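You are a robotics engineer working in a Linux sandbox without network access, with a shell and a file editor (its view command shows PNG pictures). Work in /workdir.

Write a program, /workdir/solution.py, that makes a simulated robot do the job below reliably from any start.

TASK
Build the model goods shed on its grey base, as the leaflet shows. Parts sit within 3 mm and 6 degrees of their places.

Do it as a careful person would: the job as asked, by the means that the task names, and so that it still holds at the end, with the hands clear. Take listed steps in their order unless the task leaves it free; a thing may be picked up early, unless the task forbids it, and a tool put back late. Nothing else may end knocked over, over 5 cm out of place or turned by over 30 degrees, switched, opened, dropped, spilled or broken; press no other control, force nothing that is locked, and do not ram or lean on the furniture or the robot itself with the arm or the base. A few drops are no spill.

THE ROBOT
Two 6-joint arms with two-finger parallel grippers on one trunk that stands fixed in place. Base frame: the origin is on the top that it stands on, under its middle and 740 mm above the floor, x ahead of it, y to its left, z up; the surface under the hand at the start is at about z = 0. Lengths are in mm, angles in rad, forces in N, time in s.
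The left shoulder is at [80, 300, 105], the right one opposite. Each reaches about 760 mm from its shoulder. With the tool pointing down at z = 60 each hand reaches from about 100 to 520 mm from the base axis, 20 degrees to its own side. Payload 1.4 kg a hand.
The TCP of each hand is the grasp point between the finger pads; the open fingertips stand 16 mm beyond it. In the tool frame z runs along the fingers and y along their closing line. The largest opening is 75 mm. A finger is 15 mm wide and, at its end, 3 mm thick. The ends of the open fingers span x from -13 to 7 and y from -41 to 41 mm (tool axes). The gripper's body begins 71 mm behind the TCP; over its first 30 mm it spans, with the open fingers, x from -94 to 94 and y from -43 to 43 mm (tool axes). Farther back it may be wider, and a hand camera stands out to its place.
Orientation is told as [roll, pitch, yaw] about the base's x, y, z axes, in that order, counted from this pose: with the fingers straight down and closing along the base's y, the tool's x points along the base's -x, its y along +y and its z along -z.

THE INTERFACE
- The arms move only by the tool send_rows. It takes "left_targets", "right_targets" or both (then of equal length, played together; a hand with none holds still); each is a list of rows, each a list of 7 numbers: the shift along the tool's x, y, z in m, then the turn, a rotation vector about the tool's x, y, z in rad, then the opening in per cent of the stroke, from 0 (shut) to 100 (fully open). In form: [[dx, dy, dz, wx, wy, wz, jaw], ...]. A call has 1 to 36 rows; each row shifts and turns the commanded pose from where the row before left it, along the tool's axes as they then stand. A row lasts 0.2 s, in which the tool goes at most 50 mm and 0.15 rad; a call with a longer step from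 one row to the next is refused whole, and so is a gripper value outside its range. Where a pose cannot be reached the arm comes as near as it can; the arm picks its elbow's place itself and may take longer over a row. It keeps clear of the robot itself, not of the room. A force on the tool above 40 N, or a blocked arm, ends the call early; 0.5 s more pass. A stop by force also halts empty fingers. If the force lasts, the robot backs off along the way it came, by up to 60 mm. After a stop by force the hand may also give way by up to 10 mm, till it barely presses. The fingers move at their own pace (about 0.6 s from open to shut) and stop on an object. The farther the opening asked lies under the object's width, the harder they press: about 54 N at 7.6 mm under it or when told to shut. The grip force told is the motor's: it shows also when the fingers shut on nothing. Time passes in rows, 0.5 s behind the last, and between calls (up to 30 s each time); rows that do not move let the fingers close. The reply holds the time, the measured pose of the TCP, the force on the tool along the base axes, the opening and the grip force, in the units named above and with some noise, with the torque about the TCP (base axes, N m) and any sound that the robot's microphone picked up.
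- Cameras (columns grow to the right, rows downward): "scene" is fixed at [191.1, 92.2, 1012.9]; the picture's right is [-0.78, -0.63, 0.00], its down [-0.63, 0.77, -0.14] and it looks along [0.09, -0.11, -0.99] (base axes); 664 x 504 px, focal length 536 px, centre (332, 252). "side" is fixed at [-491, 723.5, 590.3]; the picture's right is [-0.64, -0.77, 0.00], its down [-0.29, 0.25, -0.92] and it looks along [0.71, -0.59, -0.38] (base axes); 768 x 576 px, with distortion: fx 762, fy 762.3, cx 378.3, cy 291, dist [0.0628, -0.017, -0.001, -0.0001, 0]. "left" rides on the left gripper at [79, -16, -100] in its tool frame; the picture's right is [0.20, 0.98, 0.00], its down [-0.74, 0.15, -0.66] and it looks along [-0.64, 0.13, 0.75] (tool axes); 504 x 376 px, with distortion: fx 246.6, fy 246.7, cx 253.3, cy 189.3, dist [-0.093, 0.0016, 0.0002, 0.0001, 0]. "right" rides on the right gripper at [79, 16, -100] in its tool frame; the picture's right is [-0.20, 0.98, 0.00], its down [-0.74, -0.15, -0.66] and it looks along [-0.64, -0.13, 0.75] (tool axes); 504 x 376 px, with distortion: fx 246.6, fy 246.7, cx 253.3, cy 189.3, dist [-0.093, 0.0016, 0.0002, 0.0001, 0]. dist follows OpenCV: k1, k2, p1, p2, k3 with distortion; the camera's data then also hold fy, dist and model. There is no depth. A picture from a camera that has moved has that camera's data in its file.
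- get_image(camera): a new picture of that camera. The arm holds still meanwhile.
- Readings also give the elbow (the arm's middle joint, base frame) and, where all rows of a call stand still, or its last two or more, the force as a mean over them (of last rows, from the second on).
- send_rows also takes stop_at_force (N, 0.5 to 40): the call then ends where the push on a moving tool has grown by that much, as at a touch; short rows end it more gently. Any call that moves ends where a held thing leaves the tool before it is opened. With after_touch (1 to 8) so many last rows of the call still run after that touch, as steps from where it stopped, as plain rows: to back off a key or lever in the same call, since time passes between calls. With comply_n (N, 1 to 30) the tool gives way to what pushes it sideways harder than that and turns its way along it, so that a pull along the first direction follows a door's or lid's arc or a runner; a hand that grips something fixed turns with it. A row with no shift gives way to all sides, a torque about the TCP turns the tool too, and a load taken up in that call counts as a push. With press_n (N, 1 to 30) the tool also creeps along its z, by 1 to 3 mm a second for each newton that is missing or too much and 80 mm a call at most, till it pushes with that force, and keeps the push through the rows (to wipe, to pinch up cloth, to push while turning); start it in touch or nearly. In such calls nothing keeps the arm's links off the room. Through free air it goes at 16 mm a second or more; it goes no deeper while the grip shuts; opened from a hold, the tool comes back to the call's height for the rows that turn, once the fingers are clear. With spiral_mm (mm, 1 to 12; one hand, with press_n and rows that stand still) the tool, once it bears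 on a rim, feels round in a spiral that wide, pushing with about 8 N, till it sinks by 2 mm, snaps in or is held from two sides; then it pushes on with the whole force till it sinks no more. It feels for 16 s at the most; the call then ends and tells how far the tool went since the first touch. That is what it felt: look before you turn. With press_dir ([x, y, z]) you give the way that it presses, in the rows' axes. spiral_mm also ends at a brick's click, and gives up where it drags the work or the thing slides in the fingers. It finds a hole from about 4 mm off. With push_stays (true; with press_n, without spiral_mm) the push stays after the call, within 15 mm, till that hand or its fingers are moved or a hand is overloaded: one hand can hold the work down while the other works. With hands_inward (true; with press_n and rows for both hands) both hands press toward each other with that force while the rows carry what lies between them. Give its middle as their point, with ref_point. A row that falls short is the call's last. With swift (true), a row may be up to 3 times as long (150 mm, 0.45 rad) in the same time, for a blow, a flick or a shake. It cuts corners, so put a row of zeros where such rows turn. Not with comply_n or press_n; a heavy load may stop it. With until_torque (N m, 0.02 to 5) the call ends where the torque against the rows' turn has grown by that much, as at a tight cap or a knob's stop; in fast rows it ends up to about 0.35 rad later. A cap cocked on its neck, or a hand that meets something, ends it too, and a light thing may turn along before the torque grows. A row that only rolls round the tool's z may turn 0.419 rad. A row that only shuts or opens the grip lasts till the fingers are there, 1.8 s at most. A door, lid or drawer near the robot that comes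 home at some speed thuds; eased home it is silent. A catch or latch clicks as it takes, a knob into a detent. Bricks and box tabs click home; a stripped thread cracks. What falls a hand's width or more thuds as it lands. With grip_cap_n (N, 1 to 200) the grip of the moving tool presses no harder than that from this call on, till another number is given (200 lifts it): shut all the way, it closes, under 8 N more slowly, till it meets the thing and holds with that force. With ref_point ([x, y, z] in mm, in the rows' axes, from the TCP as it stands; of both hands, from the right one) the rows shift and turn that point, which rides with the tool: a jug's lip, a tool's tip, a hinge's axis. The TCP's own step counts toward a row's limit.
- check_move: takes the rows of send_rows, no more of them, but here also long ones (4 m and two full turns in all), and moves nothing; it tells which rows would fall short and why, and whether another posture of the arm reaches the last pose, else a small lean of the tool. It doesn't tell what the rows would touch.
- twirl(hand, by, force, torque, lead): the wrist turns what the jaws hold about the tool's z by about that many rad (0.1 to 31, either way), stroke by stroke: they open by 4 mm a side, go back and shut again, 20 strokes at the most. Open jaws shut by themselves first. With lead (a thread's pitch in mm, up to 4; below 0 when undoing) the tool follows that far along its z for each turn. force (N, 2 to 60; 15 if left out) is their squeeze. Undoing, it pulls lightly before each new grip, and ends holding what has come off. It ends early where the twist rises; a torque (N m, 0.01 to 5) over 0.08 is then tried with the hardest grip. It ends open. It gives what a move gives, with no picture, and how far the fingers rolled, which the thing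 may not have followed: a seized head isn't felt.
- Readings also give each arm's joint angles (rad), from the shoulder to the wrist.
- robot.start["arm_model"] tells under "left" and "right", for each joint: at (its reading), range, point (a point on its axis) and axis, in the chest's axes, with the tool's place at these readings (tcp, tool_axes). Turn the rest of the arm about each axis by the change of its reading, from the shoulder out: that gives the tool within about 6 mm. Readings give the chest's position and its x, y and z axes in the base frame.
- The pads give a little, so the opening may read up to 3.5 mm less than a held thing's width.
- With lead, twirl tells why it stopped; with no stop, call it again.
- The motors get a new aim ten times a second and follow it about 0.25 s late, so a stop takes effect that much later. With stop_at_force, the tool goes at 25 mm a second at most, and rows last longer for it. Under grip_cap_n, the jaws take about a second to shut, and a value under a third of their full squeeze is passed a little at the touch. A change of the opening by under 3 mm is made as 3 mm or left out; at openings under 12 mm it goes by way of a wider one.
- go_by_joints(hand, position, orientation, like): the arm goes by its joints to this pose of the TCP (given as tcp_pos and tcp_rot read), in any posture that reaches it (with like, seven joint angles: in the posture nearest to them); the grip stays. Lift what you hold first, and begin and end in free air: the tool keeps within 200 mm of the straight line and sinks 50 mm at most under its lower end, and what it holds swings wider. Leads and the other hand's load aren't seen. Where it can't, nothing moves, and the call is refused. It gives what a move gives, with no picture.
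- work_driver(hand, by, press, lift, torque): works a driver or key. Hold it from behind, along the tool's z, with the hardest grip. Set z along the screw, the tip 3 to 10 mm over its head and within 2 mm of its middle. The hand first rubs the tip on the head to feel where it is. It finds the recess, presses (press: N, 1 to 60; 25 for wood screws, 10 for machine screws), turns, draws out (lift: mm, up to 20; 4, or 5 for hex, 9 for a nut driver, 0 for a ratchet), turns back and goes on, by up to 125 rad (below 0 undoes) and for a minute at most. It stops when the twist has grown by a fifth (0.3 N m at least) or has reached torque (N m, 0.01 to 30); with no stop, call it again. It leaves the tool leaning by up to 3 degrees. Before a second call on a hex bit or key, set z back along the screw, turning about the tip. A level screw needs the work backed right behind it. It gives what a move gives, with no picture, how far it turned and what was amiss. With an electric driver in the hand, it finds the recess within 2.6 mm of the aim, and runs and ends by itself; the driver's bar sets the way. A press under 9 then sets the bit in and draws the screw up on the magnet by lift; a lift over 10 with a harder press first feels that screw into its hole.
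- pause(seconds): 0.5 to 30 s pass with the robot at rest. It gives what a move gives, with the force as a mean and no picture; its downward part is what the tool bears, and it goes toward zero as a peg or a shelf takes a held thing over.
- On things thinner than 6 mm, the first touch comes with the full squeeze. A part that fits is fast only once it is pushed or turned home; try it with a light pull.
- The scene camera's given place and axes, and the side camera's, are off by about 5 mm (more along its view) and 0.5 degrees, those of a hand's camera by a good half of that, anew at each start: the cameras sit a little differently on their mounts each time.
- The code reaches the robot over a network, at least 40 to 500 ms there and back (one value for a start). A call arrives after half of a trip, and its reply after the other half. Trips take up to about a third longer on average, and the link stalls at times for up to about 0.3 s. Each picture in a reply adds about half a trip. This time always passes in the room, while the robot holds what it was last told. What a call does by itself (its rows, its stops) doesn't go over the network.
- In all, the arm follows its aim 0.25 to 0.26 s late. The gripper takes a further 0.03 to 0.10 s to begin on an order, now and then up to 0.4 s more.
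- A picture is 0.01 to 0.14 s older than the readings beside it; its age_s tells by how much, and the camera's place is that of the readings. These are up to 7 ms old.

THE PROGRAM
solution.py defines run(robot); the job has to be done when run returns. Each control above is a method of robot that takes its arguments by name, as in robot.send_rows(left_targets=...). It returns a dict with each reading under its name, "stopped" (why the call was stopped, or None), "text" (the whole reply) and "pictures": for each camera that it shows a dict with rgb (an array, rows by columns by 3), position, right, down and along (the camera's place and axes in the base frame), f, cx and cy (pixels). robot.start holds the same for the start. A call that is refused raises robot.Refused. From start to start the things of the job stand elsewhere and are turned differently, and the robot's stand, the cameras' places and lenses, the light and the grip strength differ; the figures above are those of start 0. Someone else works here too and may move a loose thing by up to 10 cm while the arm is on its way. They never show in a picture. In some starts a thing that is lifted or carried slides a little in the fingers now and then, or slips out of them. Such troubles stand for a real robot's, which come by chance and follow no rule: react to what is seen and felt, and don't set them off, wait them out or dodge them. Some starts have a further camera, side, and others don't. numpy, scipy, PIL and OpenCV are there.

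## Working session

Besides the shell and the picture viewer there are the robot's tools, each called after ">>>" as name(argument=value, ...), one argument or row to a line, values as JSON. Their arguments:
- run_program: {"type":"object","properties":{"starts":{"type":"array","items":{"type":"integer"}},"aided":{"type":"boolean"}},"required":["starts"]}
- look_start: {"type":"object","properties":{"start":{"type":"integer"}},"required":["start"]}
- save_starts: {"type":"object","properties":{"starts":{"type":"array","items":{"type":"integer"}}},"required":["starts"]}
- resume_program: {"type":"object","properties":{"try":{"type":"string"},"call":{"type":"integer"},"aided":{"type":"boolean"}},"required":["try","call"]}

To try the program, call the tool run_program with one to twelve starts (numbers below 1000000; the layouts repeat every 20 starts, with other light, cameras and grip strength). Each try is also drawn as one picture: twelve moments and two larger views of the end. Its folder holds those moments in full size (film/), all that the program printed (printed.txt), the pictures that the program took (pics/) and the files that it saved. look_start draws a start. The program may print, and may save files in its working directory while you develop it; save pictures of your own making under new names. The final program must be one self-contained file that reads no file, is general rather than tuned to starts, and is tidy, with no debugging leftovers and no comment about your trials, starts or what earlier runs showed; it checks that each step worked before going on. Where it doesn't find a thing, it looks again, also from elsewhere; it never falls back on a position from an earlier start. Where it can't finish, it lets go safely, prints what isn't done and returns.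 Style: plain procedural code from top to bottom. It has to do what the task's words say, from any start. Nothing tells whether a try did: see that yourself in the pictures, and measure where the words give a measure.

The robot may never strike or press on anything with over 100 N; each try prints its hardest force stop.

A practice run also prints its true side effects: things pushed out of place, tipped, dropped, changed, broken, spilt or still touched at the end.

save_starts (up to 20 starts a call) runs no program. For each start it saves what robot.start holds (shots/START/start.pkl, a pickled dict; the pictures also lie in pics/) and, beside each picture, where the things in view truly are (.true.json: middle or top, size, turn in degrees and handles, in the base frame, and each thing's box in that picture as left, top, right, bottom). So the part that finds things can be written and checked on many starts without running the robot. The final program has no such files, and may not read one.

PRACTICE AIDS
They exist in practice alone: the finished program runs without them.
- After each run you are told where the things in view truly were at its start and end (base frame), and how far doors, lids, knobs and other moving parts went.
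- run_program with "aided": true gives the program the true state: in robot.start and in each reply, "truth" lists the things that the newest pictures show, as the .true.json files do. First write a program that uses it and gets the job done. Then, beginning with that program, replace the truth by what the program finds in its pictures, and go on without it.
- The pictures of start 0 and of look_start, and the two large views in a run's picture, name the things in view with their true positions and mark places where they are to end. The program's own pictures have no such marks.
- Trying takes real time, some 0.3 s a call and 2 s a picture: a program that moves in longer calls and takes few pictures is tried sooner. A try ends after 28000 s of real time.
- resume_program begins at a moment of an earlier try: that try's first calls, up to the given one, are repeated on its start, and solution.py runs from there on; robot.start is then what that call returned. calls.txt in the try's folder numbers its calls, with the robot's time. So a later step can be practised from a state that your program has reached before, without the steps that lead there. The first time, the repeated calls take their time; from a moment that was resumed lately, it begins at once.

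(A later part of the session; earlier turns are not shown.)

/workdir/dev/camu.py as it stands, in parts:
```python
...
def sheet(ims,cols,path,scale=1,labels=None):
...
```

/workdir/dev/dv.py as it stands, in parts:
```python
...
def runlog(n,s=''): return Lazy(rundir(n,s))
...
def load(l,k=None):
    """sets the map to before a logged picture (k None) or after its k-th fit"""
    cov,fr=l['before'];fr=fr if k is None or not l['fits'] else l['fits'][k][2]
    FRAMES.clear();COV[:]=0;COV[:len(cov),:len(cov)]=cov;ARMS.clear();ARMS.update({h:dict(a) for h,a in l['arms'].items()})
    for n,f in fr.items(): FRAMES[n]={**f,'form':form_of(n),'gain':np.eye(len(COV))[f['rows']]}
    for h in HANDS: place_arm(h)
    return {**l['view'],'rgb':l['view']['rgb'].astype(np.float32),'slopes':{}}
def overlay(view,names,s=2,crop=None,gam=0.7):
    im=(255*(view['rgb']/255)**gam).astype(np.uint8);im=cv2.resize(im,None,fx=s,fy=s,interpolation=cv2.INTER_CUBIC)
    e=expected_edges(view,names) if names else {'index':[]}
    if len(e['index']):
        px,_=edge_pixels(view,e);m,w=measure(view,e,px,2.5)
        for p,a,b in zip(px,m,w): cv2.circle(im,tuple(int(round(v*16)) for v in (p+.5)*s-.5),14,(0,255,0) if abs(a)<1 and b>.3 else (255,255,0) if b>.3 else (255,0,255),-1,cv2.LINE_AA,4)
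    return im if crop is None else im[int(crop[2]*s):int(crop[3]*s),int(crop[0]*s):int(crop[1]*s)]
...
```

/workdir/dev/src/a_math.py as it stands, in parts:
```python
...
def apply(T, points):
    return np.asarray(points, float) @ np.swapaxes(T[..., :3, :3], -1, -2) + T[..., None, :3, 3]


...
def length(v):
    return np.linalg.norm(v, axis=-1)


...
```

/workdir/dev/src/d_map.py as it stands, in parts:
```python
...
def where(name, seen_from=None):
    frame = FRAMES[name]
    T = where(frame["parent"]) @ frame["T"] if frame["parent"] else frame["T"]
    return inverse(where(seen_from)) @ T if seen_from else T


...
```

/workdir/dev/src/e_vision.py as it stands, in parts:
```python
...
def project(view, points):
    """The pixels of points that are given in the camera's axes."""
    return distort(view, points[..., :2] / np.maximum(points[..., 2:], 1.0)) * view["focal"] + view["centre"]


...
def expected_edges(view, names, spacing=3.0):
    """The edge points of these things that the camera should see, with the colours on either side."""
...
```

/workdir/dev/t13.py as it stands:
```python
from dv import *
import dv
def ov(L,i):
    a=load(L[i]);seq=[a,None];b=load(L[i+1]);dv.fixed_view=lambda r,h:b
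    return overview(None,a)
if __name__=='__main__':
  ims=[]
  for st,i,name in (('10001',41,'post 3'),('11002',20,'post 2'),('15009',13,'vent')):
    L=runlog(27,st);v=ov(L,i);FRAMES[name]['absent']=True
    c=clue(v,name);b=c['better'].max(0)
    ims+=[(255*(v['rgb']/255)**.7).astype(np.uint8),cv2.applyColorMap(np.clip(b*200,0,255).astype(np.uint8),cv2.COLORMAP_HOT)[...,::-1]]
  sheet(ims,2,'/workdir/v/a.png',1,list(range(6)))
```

View /workdir/v/a.png

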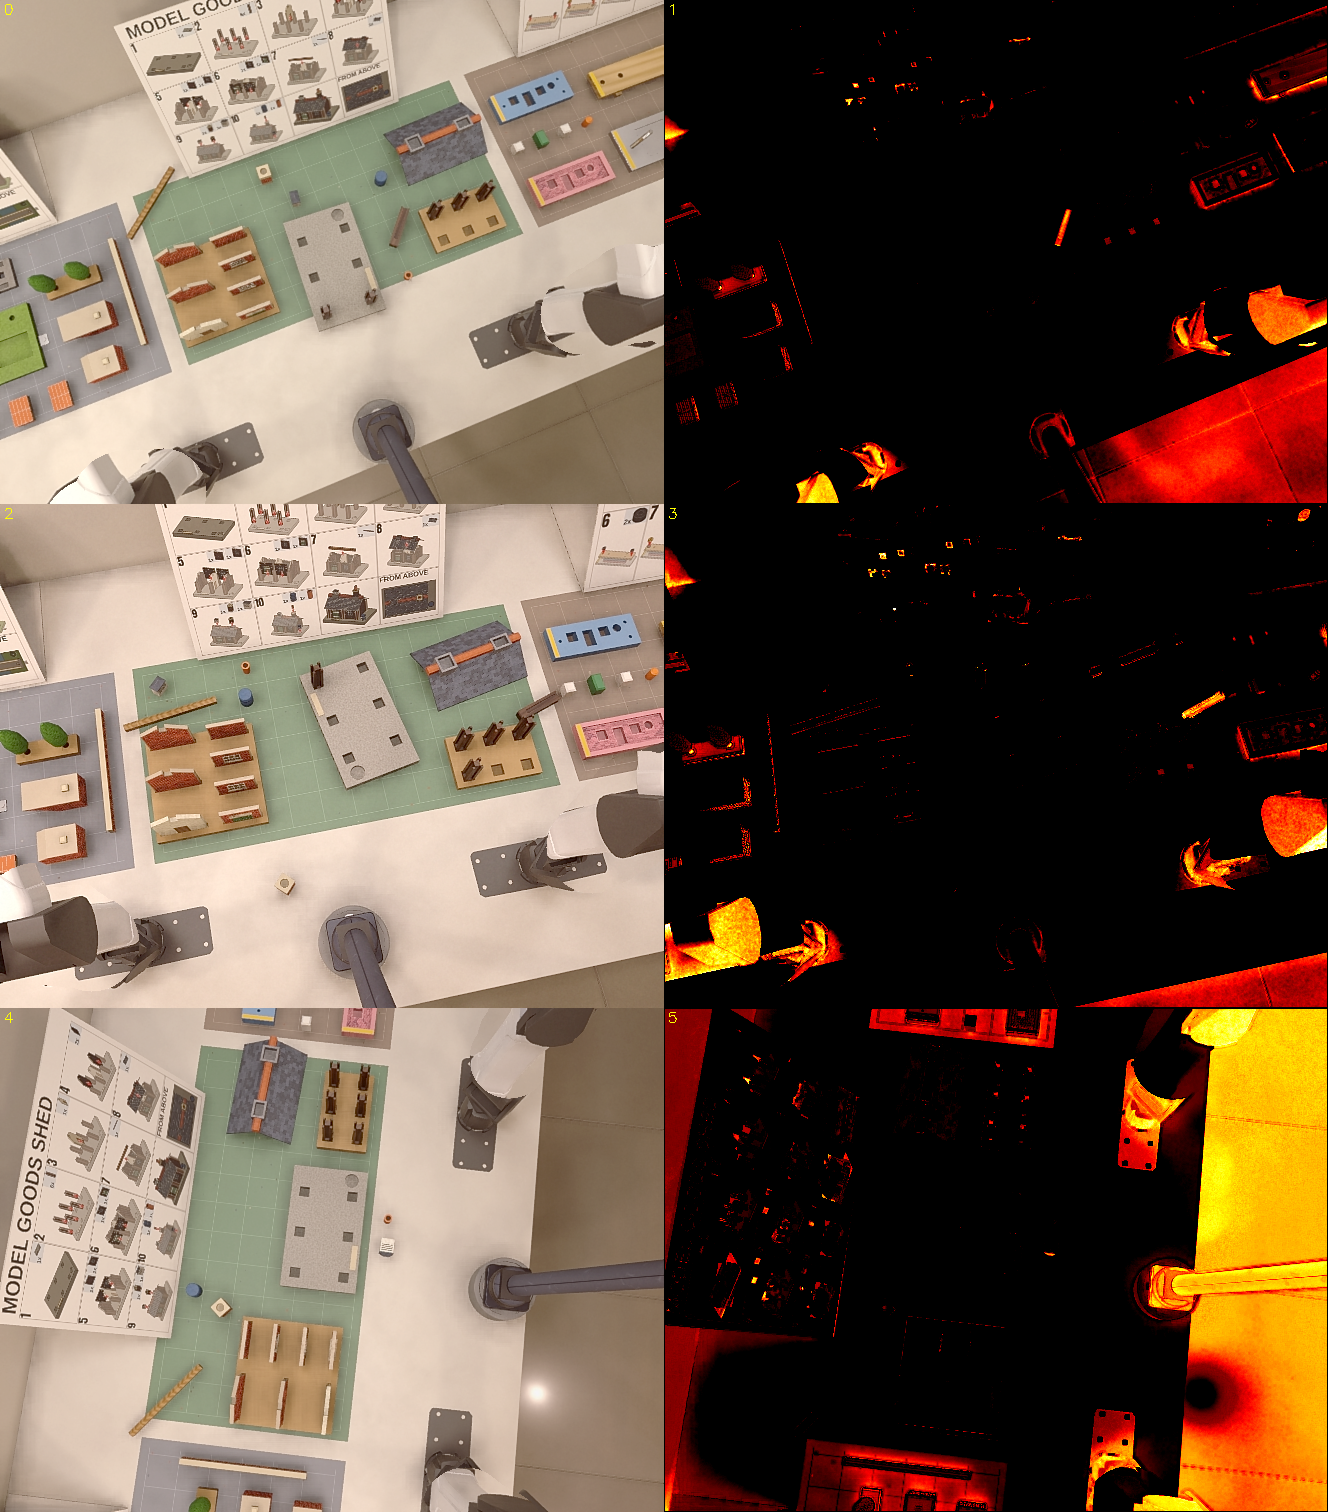

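```bash
cd /workdir/runs/027_start12003; sed -n '/DROP TEST partition/,$p' say.txt | grep -v -e ' fit ' -e route -e 'pass_through.*True' -e 'grip shares' -e judged -e viewpoint -e 'plan_move' | cut -c1-190 | awk '!/seated\? gable 2 False/ || !s++' | awk '!/STEP gable 2/ || !t++' | head -75; grep -n -i -e force -e blocked calls.txt | cut -c1-200 | head -20
```

```text
[539] NOTE DROP TEST partition 3
[543] NOTE dropped partition [270.03 181.81 108.44] test
[545]   seen False [  63.24 -208.83   90.57   -0.13   -3.08  -54.51] [1.56 1.37 1.14] grip [ 0.5  -0.   -0.33 -0.    0.12 -0.  ]
[545] insert left partition base -> False 6.1s
[545]   seated? partition False [  63.24 -208.83   90.57   -0.13   -3.08  -54.51] [1.56 1.37 1.14 0.42 0.37 0.53]
[561]   found partition [(0.3, array([264., 207.,  10.]), array([0.1 , 0.18, 0.98])), (0.24, array([270., 265.,  36.]), array([ 0.01, -0.93,  0.36])), (0.24, array([275., 208.,  94.]), array
[570]   found partition [(0.72, array([263., 213.,  11.]), array([0.18, 0.04, 0.98])), (0.66, array([269., 165.,  48.]), array([0.11, 0.99, 0.11])), (0.63, array([277., 211.,  95.]), array([
[578]   found partition [(1.06, array([262., 224.,   8.]), array([ 0.15, -0.11,  0.98])), (0.95, array([280., 265.,  48.]), array([-0.09, -0.99,  0.12])), (0.93, array([276., 206.,  94.]), a
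[588]   found partition [(0.89, array([268., 184.,  47.]), array([-0.01,  1.  ,  0.01])), (0.85, array([270., 254.,  79.]), array([-0.06, -0.84, -0.54])), (0.83, array([277., 213.,  94.]), a
[591] locate partition -> True 45.9s
[591] STEP partition left 0.99 tilt 10 [ 0.  0. 54.] 5.5 1.0 base [-10.   0.  18.] 0
[598]   approach 66 [-1.1   1.68 -2.   -0.25 -0.19  0.27] [0.52 0.52 0.51 0.29 0.23 0.26]
[598]   approach 0 [ 9.68 11.42 62.65 -0.25 -0.19  0.27] [0.52 0.52 0.51 0.29 0.23 0.26]
[602]   approach 0 [ 8.71  8.68 51.42  2.93  1.17 -0.19] [0.51 0.48 0.49 0.26 0.22 0.25]
[606]   approach 0 [ 8.78  8.48 51.45  3.24  1.25 -0.26] [0.5  0.45 0.49 0.24 0.21 0.25]
[611]   approach 0 [ 8.86  8.27 51.32  3.58  1.39 -0.34] [0.5  0.44 0.48 0.22 0.2  0.25]
[616]   approach 0 [ 8.94  8.29 51.38  3.57  1.45 -0.33] [0.48 0.42 0.47 0.21 0.2  0.25]
[620]   opening 19.8 5.5
[623] take left partition -> False 31.5s
[623]   seated? partition False [-83.9  237.45 -13.33  -7.03   5.12 -68.16] [0.32 0.39 0.24 0.18 0.17 0.14]
[628]   share partition 0.61
[628] spot partition -> True 0.2s
[628] inspect partition -> True 4.9s
[628] locate partition -> True 4.9s
[628] STEP partition left 0.99 tilt 10 [ 0.  0. 54.] 5.5 1.0 base [-10.   0.  18.] 0
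[633]   approach 66 [-1.17 -1.95 -0.88  0.8  -0.21  0.42] [0.56 0.86 0.54 0.58 0.29 0.35]
[633]   approach 0 [ 9.79  6.81 63.86  0.8  -0.21  0.42] [0.56 0.86 0.54 0.58 0.29 0.35]
[638]   approach 0 [ 7.58  6.26 53.1   3.61  0.93 -0.3 ] [0.52 0.56 0.5  0.35 0.25 0.32]
[643]   approach 0 [ 7.69  6.16 53.16  3.77  0.99 -0.24] [0.51 0.49 0.49 0.3  0.24 0.3 ]
[647]   approach 0 [ 7.7   6.06 53.13  3.84  1.04 -0.18] [0.5  0.47 0.49 0.27 0.23 0.29]
[652]   approach 0 [ 7.64  6.05 53.14  3.87  1.04 -0.16] [0.49 0.44 0.48 0.24 0.22 0.28]
[656]   opening 19.8 5.5
[660] take left partition -> False 31.8s
[660]   seated? partition False [-84.03 237.54 -13.15  -7.11   5.08 -68.07] [0.32 0.35 0.26 0.22 0.19 0.19]
[665]   share partition 0.7
[665] spot partition -> True 0.1s
[665] inspect partition -> True 4.9s
[665] locate partition -> True 4.9s
[665] STEP partition left 0.99 tilt 10 [ 0.  0. 54.] 5.5 1.0 base [-10.   0.  18.] 0
[670]   approach 66 [-0.98 -1.84 -0.1  -0.04 -0.41  0.46] [0.54 0.86 0.54 0.58 0.3  0.37]
[670]   approach 0 [ 9.58  7.85 64.58 -0.04 -0.41  0.46] [0.54 0.86 0.54 0.58 0.3  0.37]
[673]   approach 0 [-0.11 -0.01  1.57 -0.01 -0.04  0.05] [0.5  0.51 0.48 0.32 0.27 0.32]
[678]   opening 5.1 5.5
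[678]   grip [-0.47  0.    2.2  -0.    0.04  0.  ] [0.39 0.15 0.56 0.3  0.34 0.4 ]
[683] take left partition -> True 18.2s
[692]   seen True [ 1.14 -0.74 91.02  0.14 -0.18 -0.12] [0.47 0.25 0.41] grip [-0.39  0.    2.26 -0.19  0.16  0.1 ]
[699]   seen True [-2.8   1.9  62.32  0.71  0.83 -0.04] [0.37 0.18 0.45] grip [-0.27 -0.01  2.42 -0.15  0.31  0.13]
[706]   lowered, by readings [-2.76  1.95 62.15 -0.21 -0.19  0.01] [0. 0.]
[708]   seen True [-2.79  1.43 62.69 -0.29 -0.28 -0.06] [0.34 0.16 0.48] grip [-0.23 -0.01  2.51 -0.14  0.39  0.14]
[718]   seen True [-0.16  0.51 65.58  0.07 -0.11 -0.  ] [0.4  0.16 0.5 ] grip [-0.21 -0.01  2.81 -0.13  0.4   0.14]
[723]   lowered, by readings [ 0.41 -0.87 52.9  -0.02  0.06 -0.12] [ 1.11 -0.57]
[726]   seen True [ 0.94 -0.51 51.92  0.09 -0.06  0.01] [0.44 0.15 0.43] grip [-0.23 -0.    3.   -0.12  0.39  0.13]
[735]   lowered, by readings [ 0.11 -0.09  1.64  0.18  0.28  0.04] [ 1.11 -0.57]
[737]   seen True [-0.15 -0.18  1.83  0.22  0.25  0.01] [0.49 0.14 0.4 ] grip [-0.2  -0.    3.05 -0.11  0.38  0.14]
[737] TAPS partition 2
[737] insert left partition base -> True 54.4s
[747]   share partition 0.9
[747] spot partition -> True 0.1s
[747]   seated? partition True [-0.51 -0.37  0.36  0.08  0.53  0.13] [0.91 0.28 0.56 0.21 0.5  0.2 ]
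[747] build_step partition -> True 231.7s
[749] CHECKPOINT 7 clock 696.1
[749] STEP gable 1 left 0.99 tilt 10 [ 0.  0. 54.] 5.5 1.0 base [-78.   0.  18.] 0
[754]   approach 66 [ 0.11  1.26  0.24 -0.17 -0.58  0.1 ] [0.38 0.24 0.43 0.12 0.16 0.19]
[754]   approach 0 [10.94  1.55 65.56 -0.17 -0.58  0.1 ] [0.38 0.24 0.43 0.12 0.16 0.19]
[757]   approach 0 [ 1.58  0.31 -0.13 -0.08  0.05  0.54] [0.33 0.19 0.41 0.11 0.12 0.18]
[761]   opening 5.1 5.5
[762]   grip [ 2.16  0.03 -0.06 -0.   -0.02  0.01] [0.72 0.15 0.59 0.3  0.25 0.4 ]
[766] take left gable 1 -> True 17.0s
[775]   seen True [ 1.25  3.45 90.07  0.21 -0.05 -0.09] [0.39 0.23 0.4 ] grip [ 1.44  0.06 -0.19  0.01 -0.1   0.17]
[782]   seen True [-0.19  1.82 62.22  0.36  0.45  0.15] [0.42 0.18 0.36] grip [ 1.42  0.06 -0.23  0.02 -0.11  0.2 ]
[787]   lowered, by readings [ 0.49  0.77 49.98  0.08  0.21  0.1 ] [0. 0.]
[789]   seen True [ 0.7   0.79 49.81  0.14  0.2   0.09] [0.47 0.16 0.41] grip [ 1.43  0.07 -0.24  0.01 -0.14  0.2 ]
[797]   lowered, by readings [-0.75  0.17 -0.   -0.14  0.07  0.02] [0. 0.]
[800]   seen True [-0.66  0.39  0.44 -0.16  0.03  0.04] [0.52 0.16 0.4 ] grip [ 1.44  0.06 -0.31  0.01 -0.16  0.22]
[800] TAPS gable 1 1
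```

```bash
cd /workdir/runs/027_start12003; sed -n '/DROP TEST gable 2/,$p' say.txt | grep -v -e ' fit ' -e route -e 'pass_through.*True' -e 'grip shares' -e judged -e viewpoint -e 'plan_move' | cut -c1-170 | awk '!/seated\? gable 2 False/ || !s++' | awk '!/STEP gable 2/ || !t++' | head -45; head -3 calls.txt | cut -c1-200; ls; tail -5 printed.txt
```

```text
[829] NOTE DROP TEST gable 2 7
[832] NOTE dropped gable 2 [345.93 284.5  354.26] test
[835]   seen False [  30.64 -395.86  336.41  -38.31   30.67  -55.12] [1.62 1.97 1.35] grip [-0.34 -0.    0.36  0.    0.16  0.  ]
[835] insert left gable 2 base -> False 6.1s
[835]   seated? gable 2 False [  30.64 -395.86  336.41  -38.31   30.67  -55.12] [1.62 1.97 1.35 0.47 0.37 0.5 ]
[848]   found gable 2 [(0.39, array([366., 286.,  80.]), array([-0.51, -0.09, -0.86])), (0.38, array([327., 293.,  87.]), array([ 0.45, -0.37, -0.81])), (0.38, array([335
[856]   found gable 2 [(1.07, array([317., 268.,  18.]), array([ 0.84,  0.51, -0.16])), (0.96, array([320., 326.,   8.]), array([ 0.8 , -0.59,  0.05])), (0.96, array([392
[862]   found gable 2 [(2.09, array([318., 271.,  15.]), array([ 0.82,  0.56, -0.1 ])), (2.04, array([323., 327.,   5.]), array([ 0.84, -0.53, -0.02])), (1.74, array([387
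[863] locate gable 2 -> True 28.5s
[863] STEP gable 2 left 0.0 tilt 10 [-8.  0. 42.] 5.5 0.99 base [58.  0. 18.] 0
[863]   seated? gable 2 True [  49.86 -374.8    -0.25   97.34  -22.3   -33.69] [0.5  0.84 0.48 0.48 0.43 0.93]
[863]   seated? gable 2 True [  49.86 -374.8    -0.25   97.34  -22.3   -33.69] [0.5  0.84 0.48 0.48 0.43 0.93]
[863]   seated? gable 2 True [  49.86 -374.8    -0.25   97.34  -22.3   -33.69] [0.5  0.84 0.48 0.48 0.43 0.93]
[863]   seated? gable 2 True [  49.86 -374.8    -0.25   97.34  -22.3   -33.69] [0.5  0.84 0.48 0.48 0.43 0.93]
[863]   seated? gable 2 True [  49.86 -374.8    -0.25   97.34  -22.3   -33.69] [0.5  0.84 0.48 0.48 0.43 0.93]
[863]   seated? gable 2 True [  49.86 -374.8    -0.25   97.34  -22.3   -33.69] [0.5  0.84 0.48 0.48 0.43 0.93]
[864]   seated? gable 2 True [  49.86 -374.8    -0.25   97.34  -22.3   -33.69] [0.5  0.84 0.48 0.48 0.43 0.93]
[864]   seated? gable 2 True [  49.86 -374.8    -0.25   97.34  -22.3   -33.69] [0.5  0.84 0.48 0.48 0.43 0.93]
[864]   seated? gable 2 True [  49.86 -374.8    -0.25   97.34  -22.3   -33.69] [0.5  0.84 0.48 0.48 0.43 0.93]
[864] build_step gable 2 -> False 53.2s
[864] NOTE FAILED gable 2
[866] CHECKPOINT 9 clock 821.1
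[866] STEP plain left 0.66 tilt 20 [ 2.74 -0.   60.52] 5.5 0.75 base [-44.  40.  18.] 0
[871]   approach 29 [ 0.05  0.02  2.02  0.32 -0.07  0.46] [0.37 0.21 0.37 0.14 0.12 0.18]
[871]   approach 0 [ 9.74 -0.04 28.84  0.32 -0.07  0.46] [0.37 0.21 0.37 0.14 0.12 0.18]
[874]   approach 0 [ 1.12 -1.07  3.19  0.55  0.05  0.01] [0.35 0.18 0.35 0.13 0.12 0.17]
[877]   approach 0 [ 0.56 -0.65  2.26  0.44 -0.02  0.02] [0.34 0.17 0.34 0.12 0.11 0.17]
[880]   opening 5.1 5.5
[880]   grip [-0.11 -0.03  2.95  0.    0.05  0.  ] [0.77 0.15 0.59 0.3  0.25 0.4 ]
[883] take left plain -> True 16.7s
[883] NOTE DROP TEST plain 2
[885] NOTE dropped plain [384.89  97.36 104.82] test
[887]   seen False [134.98 -35.63  86.92  -0.77  -0.02  17.12] [1.33 1.23 1.05] grip [-0.11 -0.03  2.95  0.    0.05  0.  ]
[887] insert left plain base -> False 4.8s
[887]   seated? plain False [134.98 -35.63  86.92  -0.77  -0.02  17.12] [1.33 1.23 1.05 0.41 0.34 0.49]
[905]   found plain [(0.14, array([404.,  93.,  39.]), array([0.07, 0.99, 0.1 ])), (0.14, array([404., 124.,  14.]), array([0.04, 0.01, 1.  ])), (0.1, array([400., 122., 
[914]   found plain [(0.84, array([411., 158.,  37.]), array([ 0.02, -0.99, -0.13])), (0.83, array([416.,  99.,  33.]), array([-0.09,  0.99,  0.07])), (0.82, array([415.,
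[920]   found plain [(1.01, array([413.,  98.,  31.]), array([-0.03,  1.  ,  0.03])), (0.94, array([405., 157.,  45.]), array([ 0.02, -0.98, -0.2 ])), (0.93, array([402.,
[921] locate plain -> True 34.1s
[929] STEP plain left 0.0 tilt 1 [-8.  0. 44.] 5.5 0.99 base [-44.  40.  18.] 0
[929]   seated? plain True [ 172.73  -45.84   47.02 -169.44  -32.1     3.  ] [0.22 0.22 0.29 0.58 0.56 0.36]
[935] STEP plain left 0.0 tilt 1 [-8.  0. 44.] 5.5 0.99 base [-44.  40.  18.] 0
[935]   seated? plain True [ 172.73  -45.84   47.02 -169.44  -32.1     3.  ] [0.22 0.22 0.29 0.58 0.56 0.36]
[944] STEP plain left 0.0 tilt 1 [-8.  0. 44.] 5.5 0.99 base [-44.  40.  18.] 0
[944]   seated? plain True [ 172.73  -45.84   47.02 -169.44  -32.1     3.  ] [0.22 0.22 0.29 0.58 0.56 0.36]
1 1.0 s go_by_joints
2 2.0 s go_by_joints
3 8.3 s send_rows
L
calls.txt
ck_0.pkl
ck_1.pkl
ck_2.pkl
ck_3.pkl
ck_4.pkl
ck_5.pkl
ck_6.pkl
ck_7.pkl
ck_8.pkl
ck_9.pkl
film
film.png
pics
printed.txt
say.txt
solution.py
```

```bash
cd /workdir/dev; python - <<'E'
from dv import *
L=runlog(27,'12003')
print([(i,L[i]['hand'][0]) for i in range(len(L)) if L[i]['hand']=='scene'],len(L))
E
```

```text
[(0, 's'), (65, 's'), (66, 's'), (103, 's'), (104, 's'), (110, 's'), (111, 's'), (114, 's')] 115
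```

```bash
cd /workdir/dev; cat > t14.py <<'E'
from t13 import *
L=runlog(27,'12003');ims=[]
for i in (65,103,110):
    v=ov(L,i);ims.append((255*(v['rgb']/255)**.7).astype(np.uint8))
v=load(L[114]);ims.append((255*(v['rgb']/255)**.7).astype(np.uint8))
sheet(ims,2,'/workdir/v/a.png',1,list(range(6)))
E
OMP_NUM_THREADS=1 python t14.py
```

```text
(no output)
```

View /workdir/v/a.png

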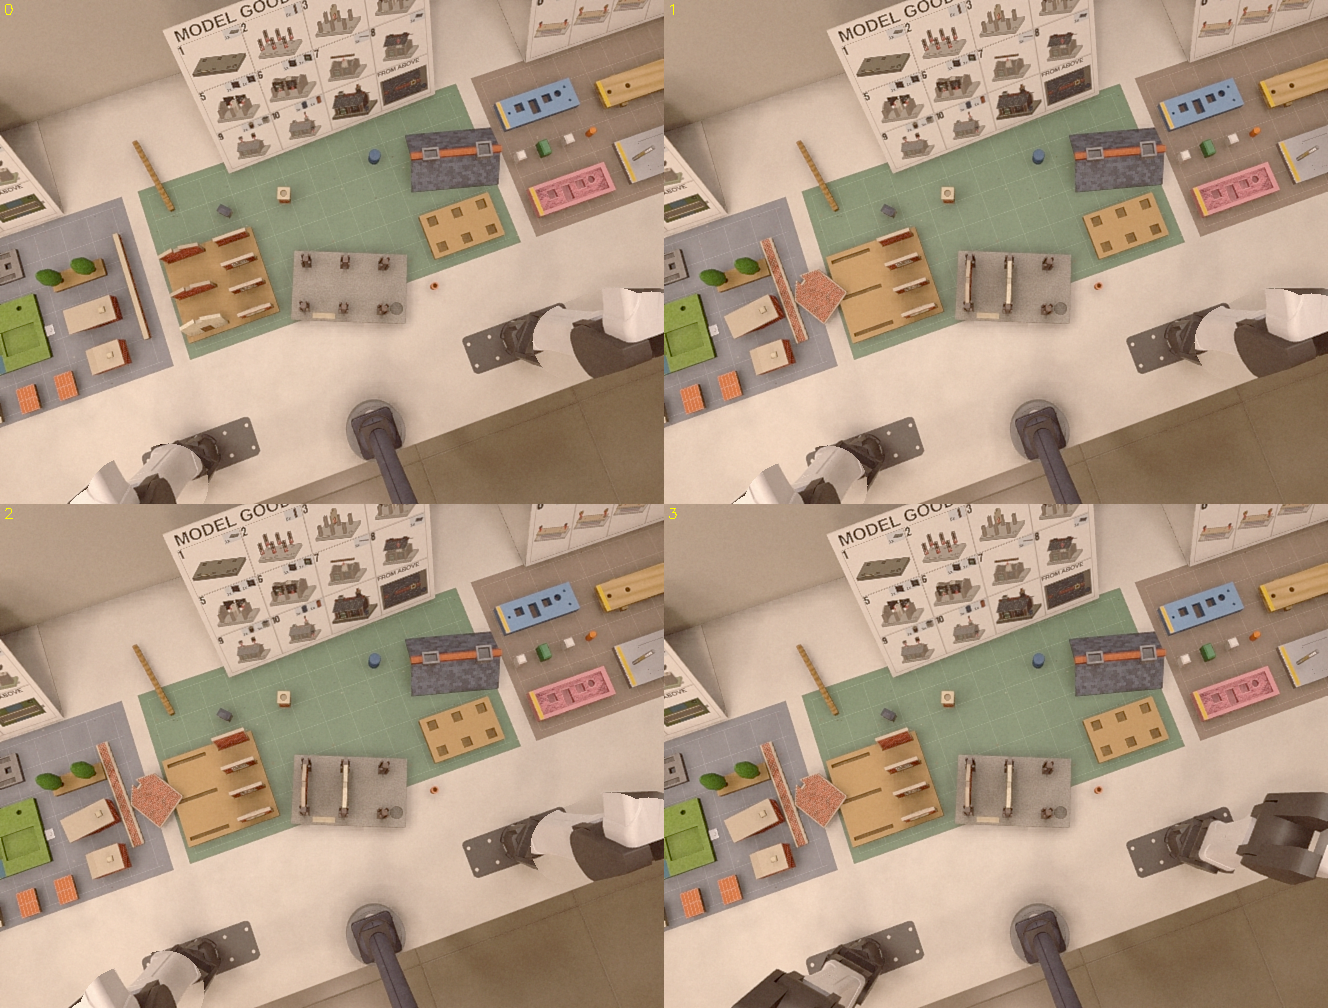

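```bash
cd /workdir/runs/027_start13004; sed -n '1,/locate vent -> False/p' say.txt | grep -e vent -e 'seek' | grep -v -e "fit.*mat" | cut -c1-200 | head -36
```

```text
[14] seek mat -> True 1.1s
[15] seek leaflet -> True 0.7s
[28] seek base -> True 12.6s
[43] seek roof -> True 15.7s
[67] seek beam -> True 23.2s
[74] seek chimney -> True 7.0s
[78] seek barrel -> True 4.2s
[85] seek vent -> True 7.6s
[88] seek pot -> True 2.8s
[169]   fit 8 {'vent': (78, 0.55)} 0.0s
[169]   fit 8 {'vent': (79, 0.51)} 0.0s
[169]   fit 8 {'vent': (46, 0.33)} 0.0s
[170]   fit 8 {'vent': (45, 0.36)} 0.0s
[170]   share vent 0.51
[170] spot vent -> False 0.1s
[175]   fit 9 {'vent': (85, 0.0)} 0.0s
[175]   fit 9 {'vent': (91, 0.0)} 0.0s
[175]   fit 9 {'vent': (57, 0.0)} 0.0s
[175]   fit 9 {'vent': (60, 0.0)} 0.0s
[175]   share vent 0.0
[175] spot vent -> False 0.1s
[175] inspect vent -> False 7.6s
[188]   found vent [(0.47, array([  28., -275.,   20.]), array([ 0.88, -0.11, -0.45])), (0.46, array([  36., -286.,   21.]), array([ 0.55,  0.57, -0.62])), (0.44, array([  55., -275.,   14.]), array([
[189]   found vent [(0.55, array([  2., -23.,   5.]), array([0.7 , 0.18, 0.7 ])), (0.53, array([  8., -20.,   6.]), array([-0.51,  0.44,  0.73])), (0.51, array([  3., -21.,   5.]), array([0.63, 0.38, 
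[197]   found vent [(0.94, array([ -9., -28.,   3.]), array([-0.12,  0.62,  0.77])), (0.88, array([ -1., -20.,   5.]), array([-0.35,  0.4 ,  0.85])), (0.88, array([-11., -27.,   6.]), array([0.18, 0.6
[203]   found vent [(1.47, array([ -6., -25.,   6.]), array([0.05, 0.68, 0.73])), (1.38, array([  9., -27.,  11.]), array([-0.5 ,  0.85,  0.18])), (1.37, array([ -4., -13.,   8.]), array([ 0.71, -0.33
[203]   fit 12 {'vent': (63, 0.1)} 0.0s
[203]   fit 13 {'vent': (70, 0.01)} 0.0s
[203]   fit 12 {'vent': (57, 0.07)} 0.0s
[203]   fit 13 {'vent': (69, 0.0)} 0.0s
[203]   fit 12 {'vent': (45, 0.04)} 0.1s
[203]   fit 13 {'vent': (60, 0.0)} 0.0s
[203]   fit 12 {'vent': (49, 0.06)} 0.0s
[203]   fit 13 {'vent': (61, 0.0)} 0.0s
[203]   fit 12 {'vent': (65, 0.02)} 0.0s
[204]   fit 13 {'vent': (79, 0.03)} 0.1s
```

```bash
cd /workdir/dev; cat > t14.py <<'E'
from t13 import *
L=runlog(27,'13004');ims=[]
v=ov(L,10);ims.append(overlay(v,['vent','pot','barrel','chimney'],2,(150,500,50,400)))
for i in (8,9,12):
    v=load(L[i]);ims.append(overlay(v,[x for x in ('vent','pot','barrel','chimney') if not FRAMES[x]['absent']],1.4))
sheet(ims,2,'/workdir/v/a.png',1,list(range(6)))
E
OMP_NUM_THREADS=1 python t14.py
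```

```text
Traceback (most recent call last):
  File "/workdir/dev/t14.py", line 3, in <module>
    v=ov(L,10);ims.append(overlay(v,['vent','pot','barrel','chimney'],2,(150,500,50,400)))
                          ~~~~~~~^^^^^^^^^^^^^^^^^^^^^^^^^^^^^^^^^^^^^^^^^^^^^^^^^^^^^^^^
  File "/workdir/dev/dv.py", line 53, in overlay
    e=expected_edges(view,names) if names else {'index':[]}
      ~~~~~~~~~~~~~~^^^^^^^^^^^^
  File "/workdir/dev/src/e_vision.py", line 104, in expected_edges
    own = np.array([everything.index(name) for name in names])[found[:, 0].astype(int)]
                    ~~~~~~~~~~~~~~~~^^^^^^
ValueError: 'vent' is not in list
```

View /workdir/v/a.png

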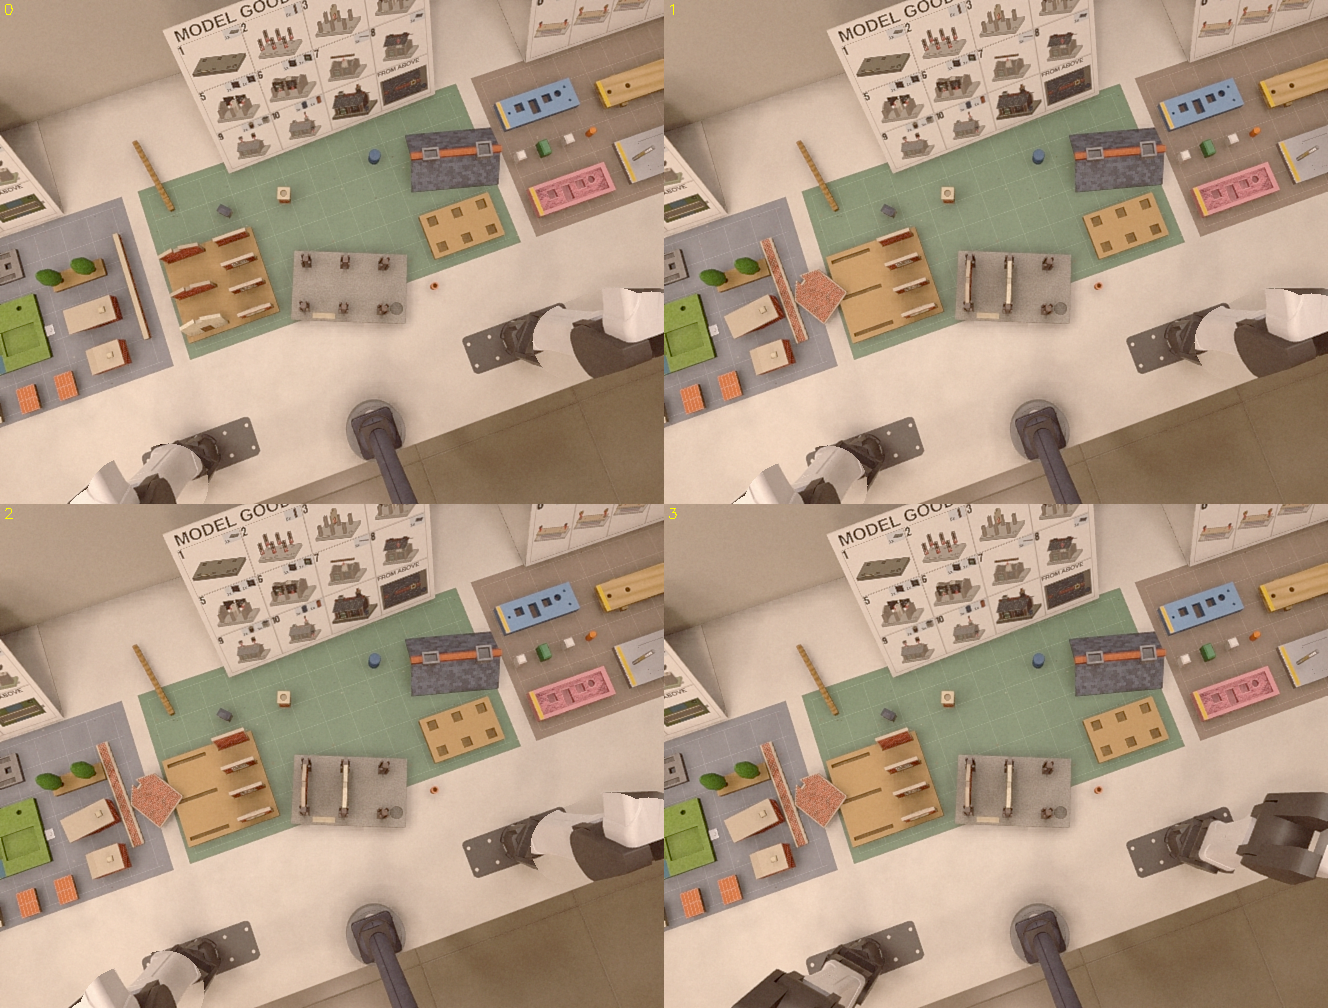

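```bash
cd /workdir/dev; cat > t14.py <<'E'
from t13 import *
L=runlog(27,'13004');ims=[]
v=load(L[8]);v0=load(L[0]);load(L[8]);ims.append(overlay(v0,['vent','pot','barrel','chimney'],1)[50:426,80:584])
for i,k in ((8,None),(8,2),(9,None)):
    v=load(L[i],k);ims.append(overlay(v,[x for x in ('vent','pot','barrel','chimney') if not FRAMES[x]['absent']],1));print(where('vent')[:3,3],[(f[0],f[1]) for f in L[i]['fits']][:1])
sheet(ims,2,'/workdir/v/a.png',1,list(range(6)))
E
OMP_NUM_THREADS=1 python t14.py | cut -c1-400
```

```text
[145.23 -84.3    0.  ] [(['post rack', 'wall rack', 'post 1', 'post 2', 'post 3', 'post 4', 'post 5', 'post 6', 'door', 'window 1', 'window 2', 'plain', 'partition', 'gable 1', 'gable 2', 'base', 'roof', 'beam', 'chimney', 'barrel'], {'post rack': (np.int64(46), np.float64(1.0)), 'wall rack': (np.int64(0), np.float64(0.0)), 'post 1': (np.int64(0), np.float64(0.0)), 'post 2': (np.int64(0), np.float
[147.51 -85.78  -0.  ] [(['post rack', 'wall rack', 'post 1', 'post 2', 'post 3', 'post 4', 'post 5', 'post 6', 'door', 'window 1', 'window 2', 'plain', 'partition', 'gable 1', 'gable 2', 'base', 'roof', 'beam', 'chimney', 'barrel'], {'post rack': (np.int64(46), np.float64(1.0)), 'wall rack': (np.int64(0), np.float64(0.0)), 'post 1': (np.int64(0), np.float64(0.0)), 'post 2': (np.int64(0), np.float
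[145.23 -84.3    0.  ] [(['post rack', 'wall rack', 'post 1', 'post 2', 'post 3', 'post 4', 'post 5', 'post 6', 'door', 'window 1', 'window 2', 'plain', 'partition', 'gable 1', 'gable 2', 'base', 'roof', 'beam', 'chimney', 'barrel'], {'post rack': (np.int64(0), np.float64(0.0)), 'wall rack': (np.int64(0), np.float64(0.0)), 'post 1': (np.int64(0), np.float64(0.0)), 'post 2': (np.int64(0), np.float6
```

View /workdir/v/a.png

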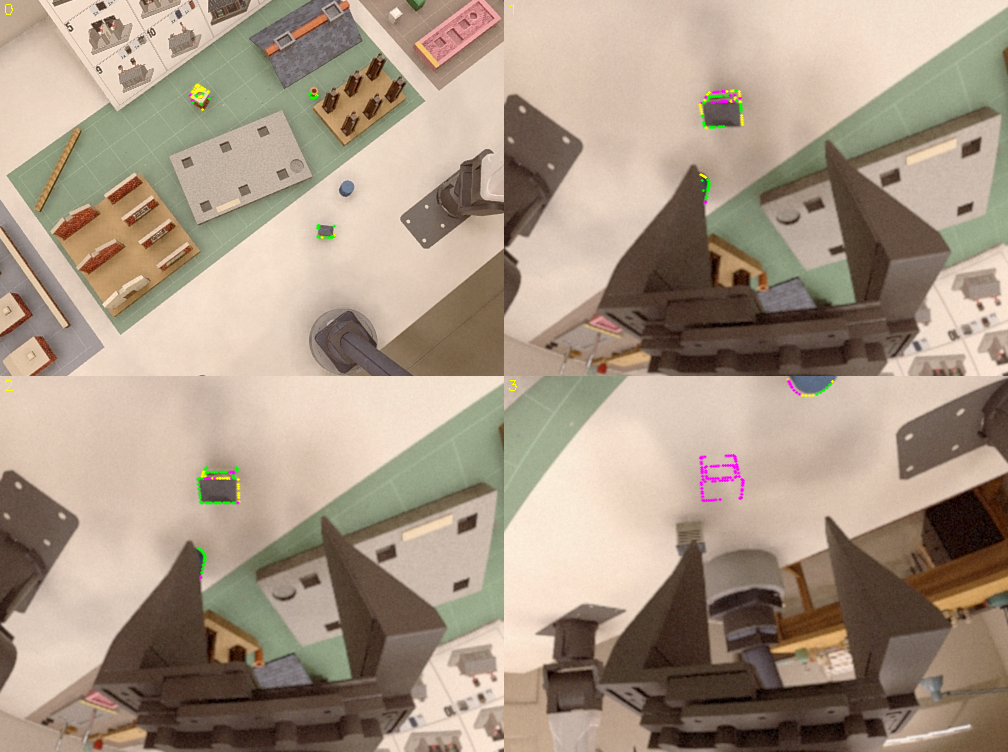

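```bash
cd /workdir/dev; cat > t14.py <<'E'
from t13 import *
ims=[];lab=[]
for n,st in ((27,'15009'),(26,'1029'),(27,'13004'),(27,'12003'),(27,'11002'),(25,'1005'),(25,'1012')):
    L=runlog(n,st);c=[]
    for i in range(len(L)):
        l=L[i]
        if l['hand']=='scene' or not l['fits'] or 'vent' not in l['before'][1] or l['before'][1]['vent']['absent']: continue
        v=load(l,-1);T=where('vent',v['camera'])
        if not FRAMES['vent']['sure'] and i>12: continue
        p=project(v,apply(T,[(0,0,15)]))[0]
        if T[2,3]>30 and length(T[:3,3])<210 and (p>40).all() and (p<v['size']-40).all() and len(expected_edges(v,['vent'])['index'])>50: c.append((length(T[:3,3]),i))
    for d,i in sorted(c)[:8:4]:
        v=load(L[i],-1);p=project(v,apply(where('vent',v['camera']),[(0,0,15)]))[0].astype(int);r=int(5500/d);cr=(p[0]-r,p[0]+r,p[1]-r,p[1]+r);s=110/r
        ims+=[cv2.resize(overlay(v,x,s,cr),(220,220)) for x in ([],['vent'])];lab+=[f'{st} {i}']*2
sheet(ims,6,'/workdir/v/a.png',1,lab)
E
OMP_NUM_THREADS=1 python t14.py | cut -c1-400
```

```text
(no output)
```

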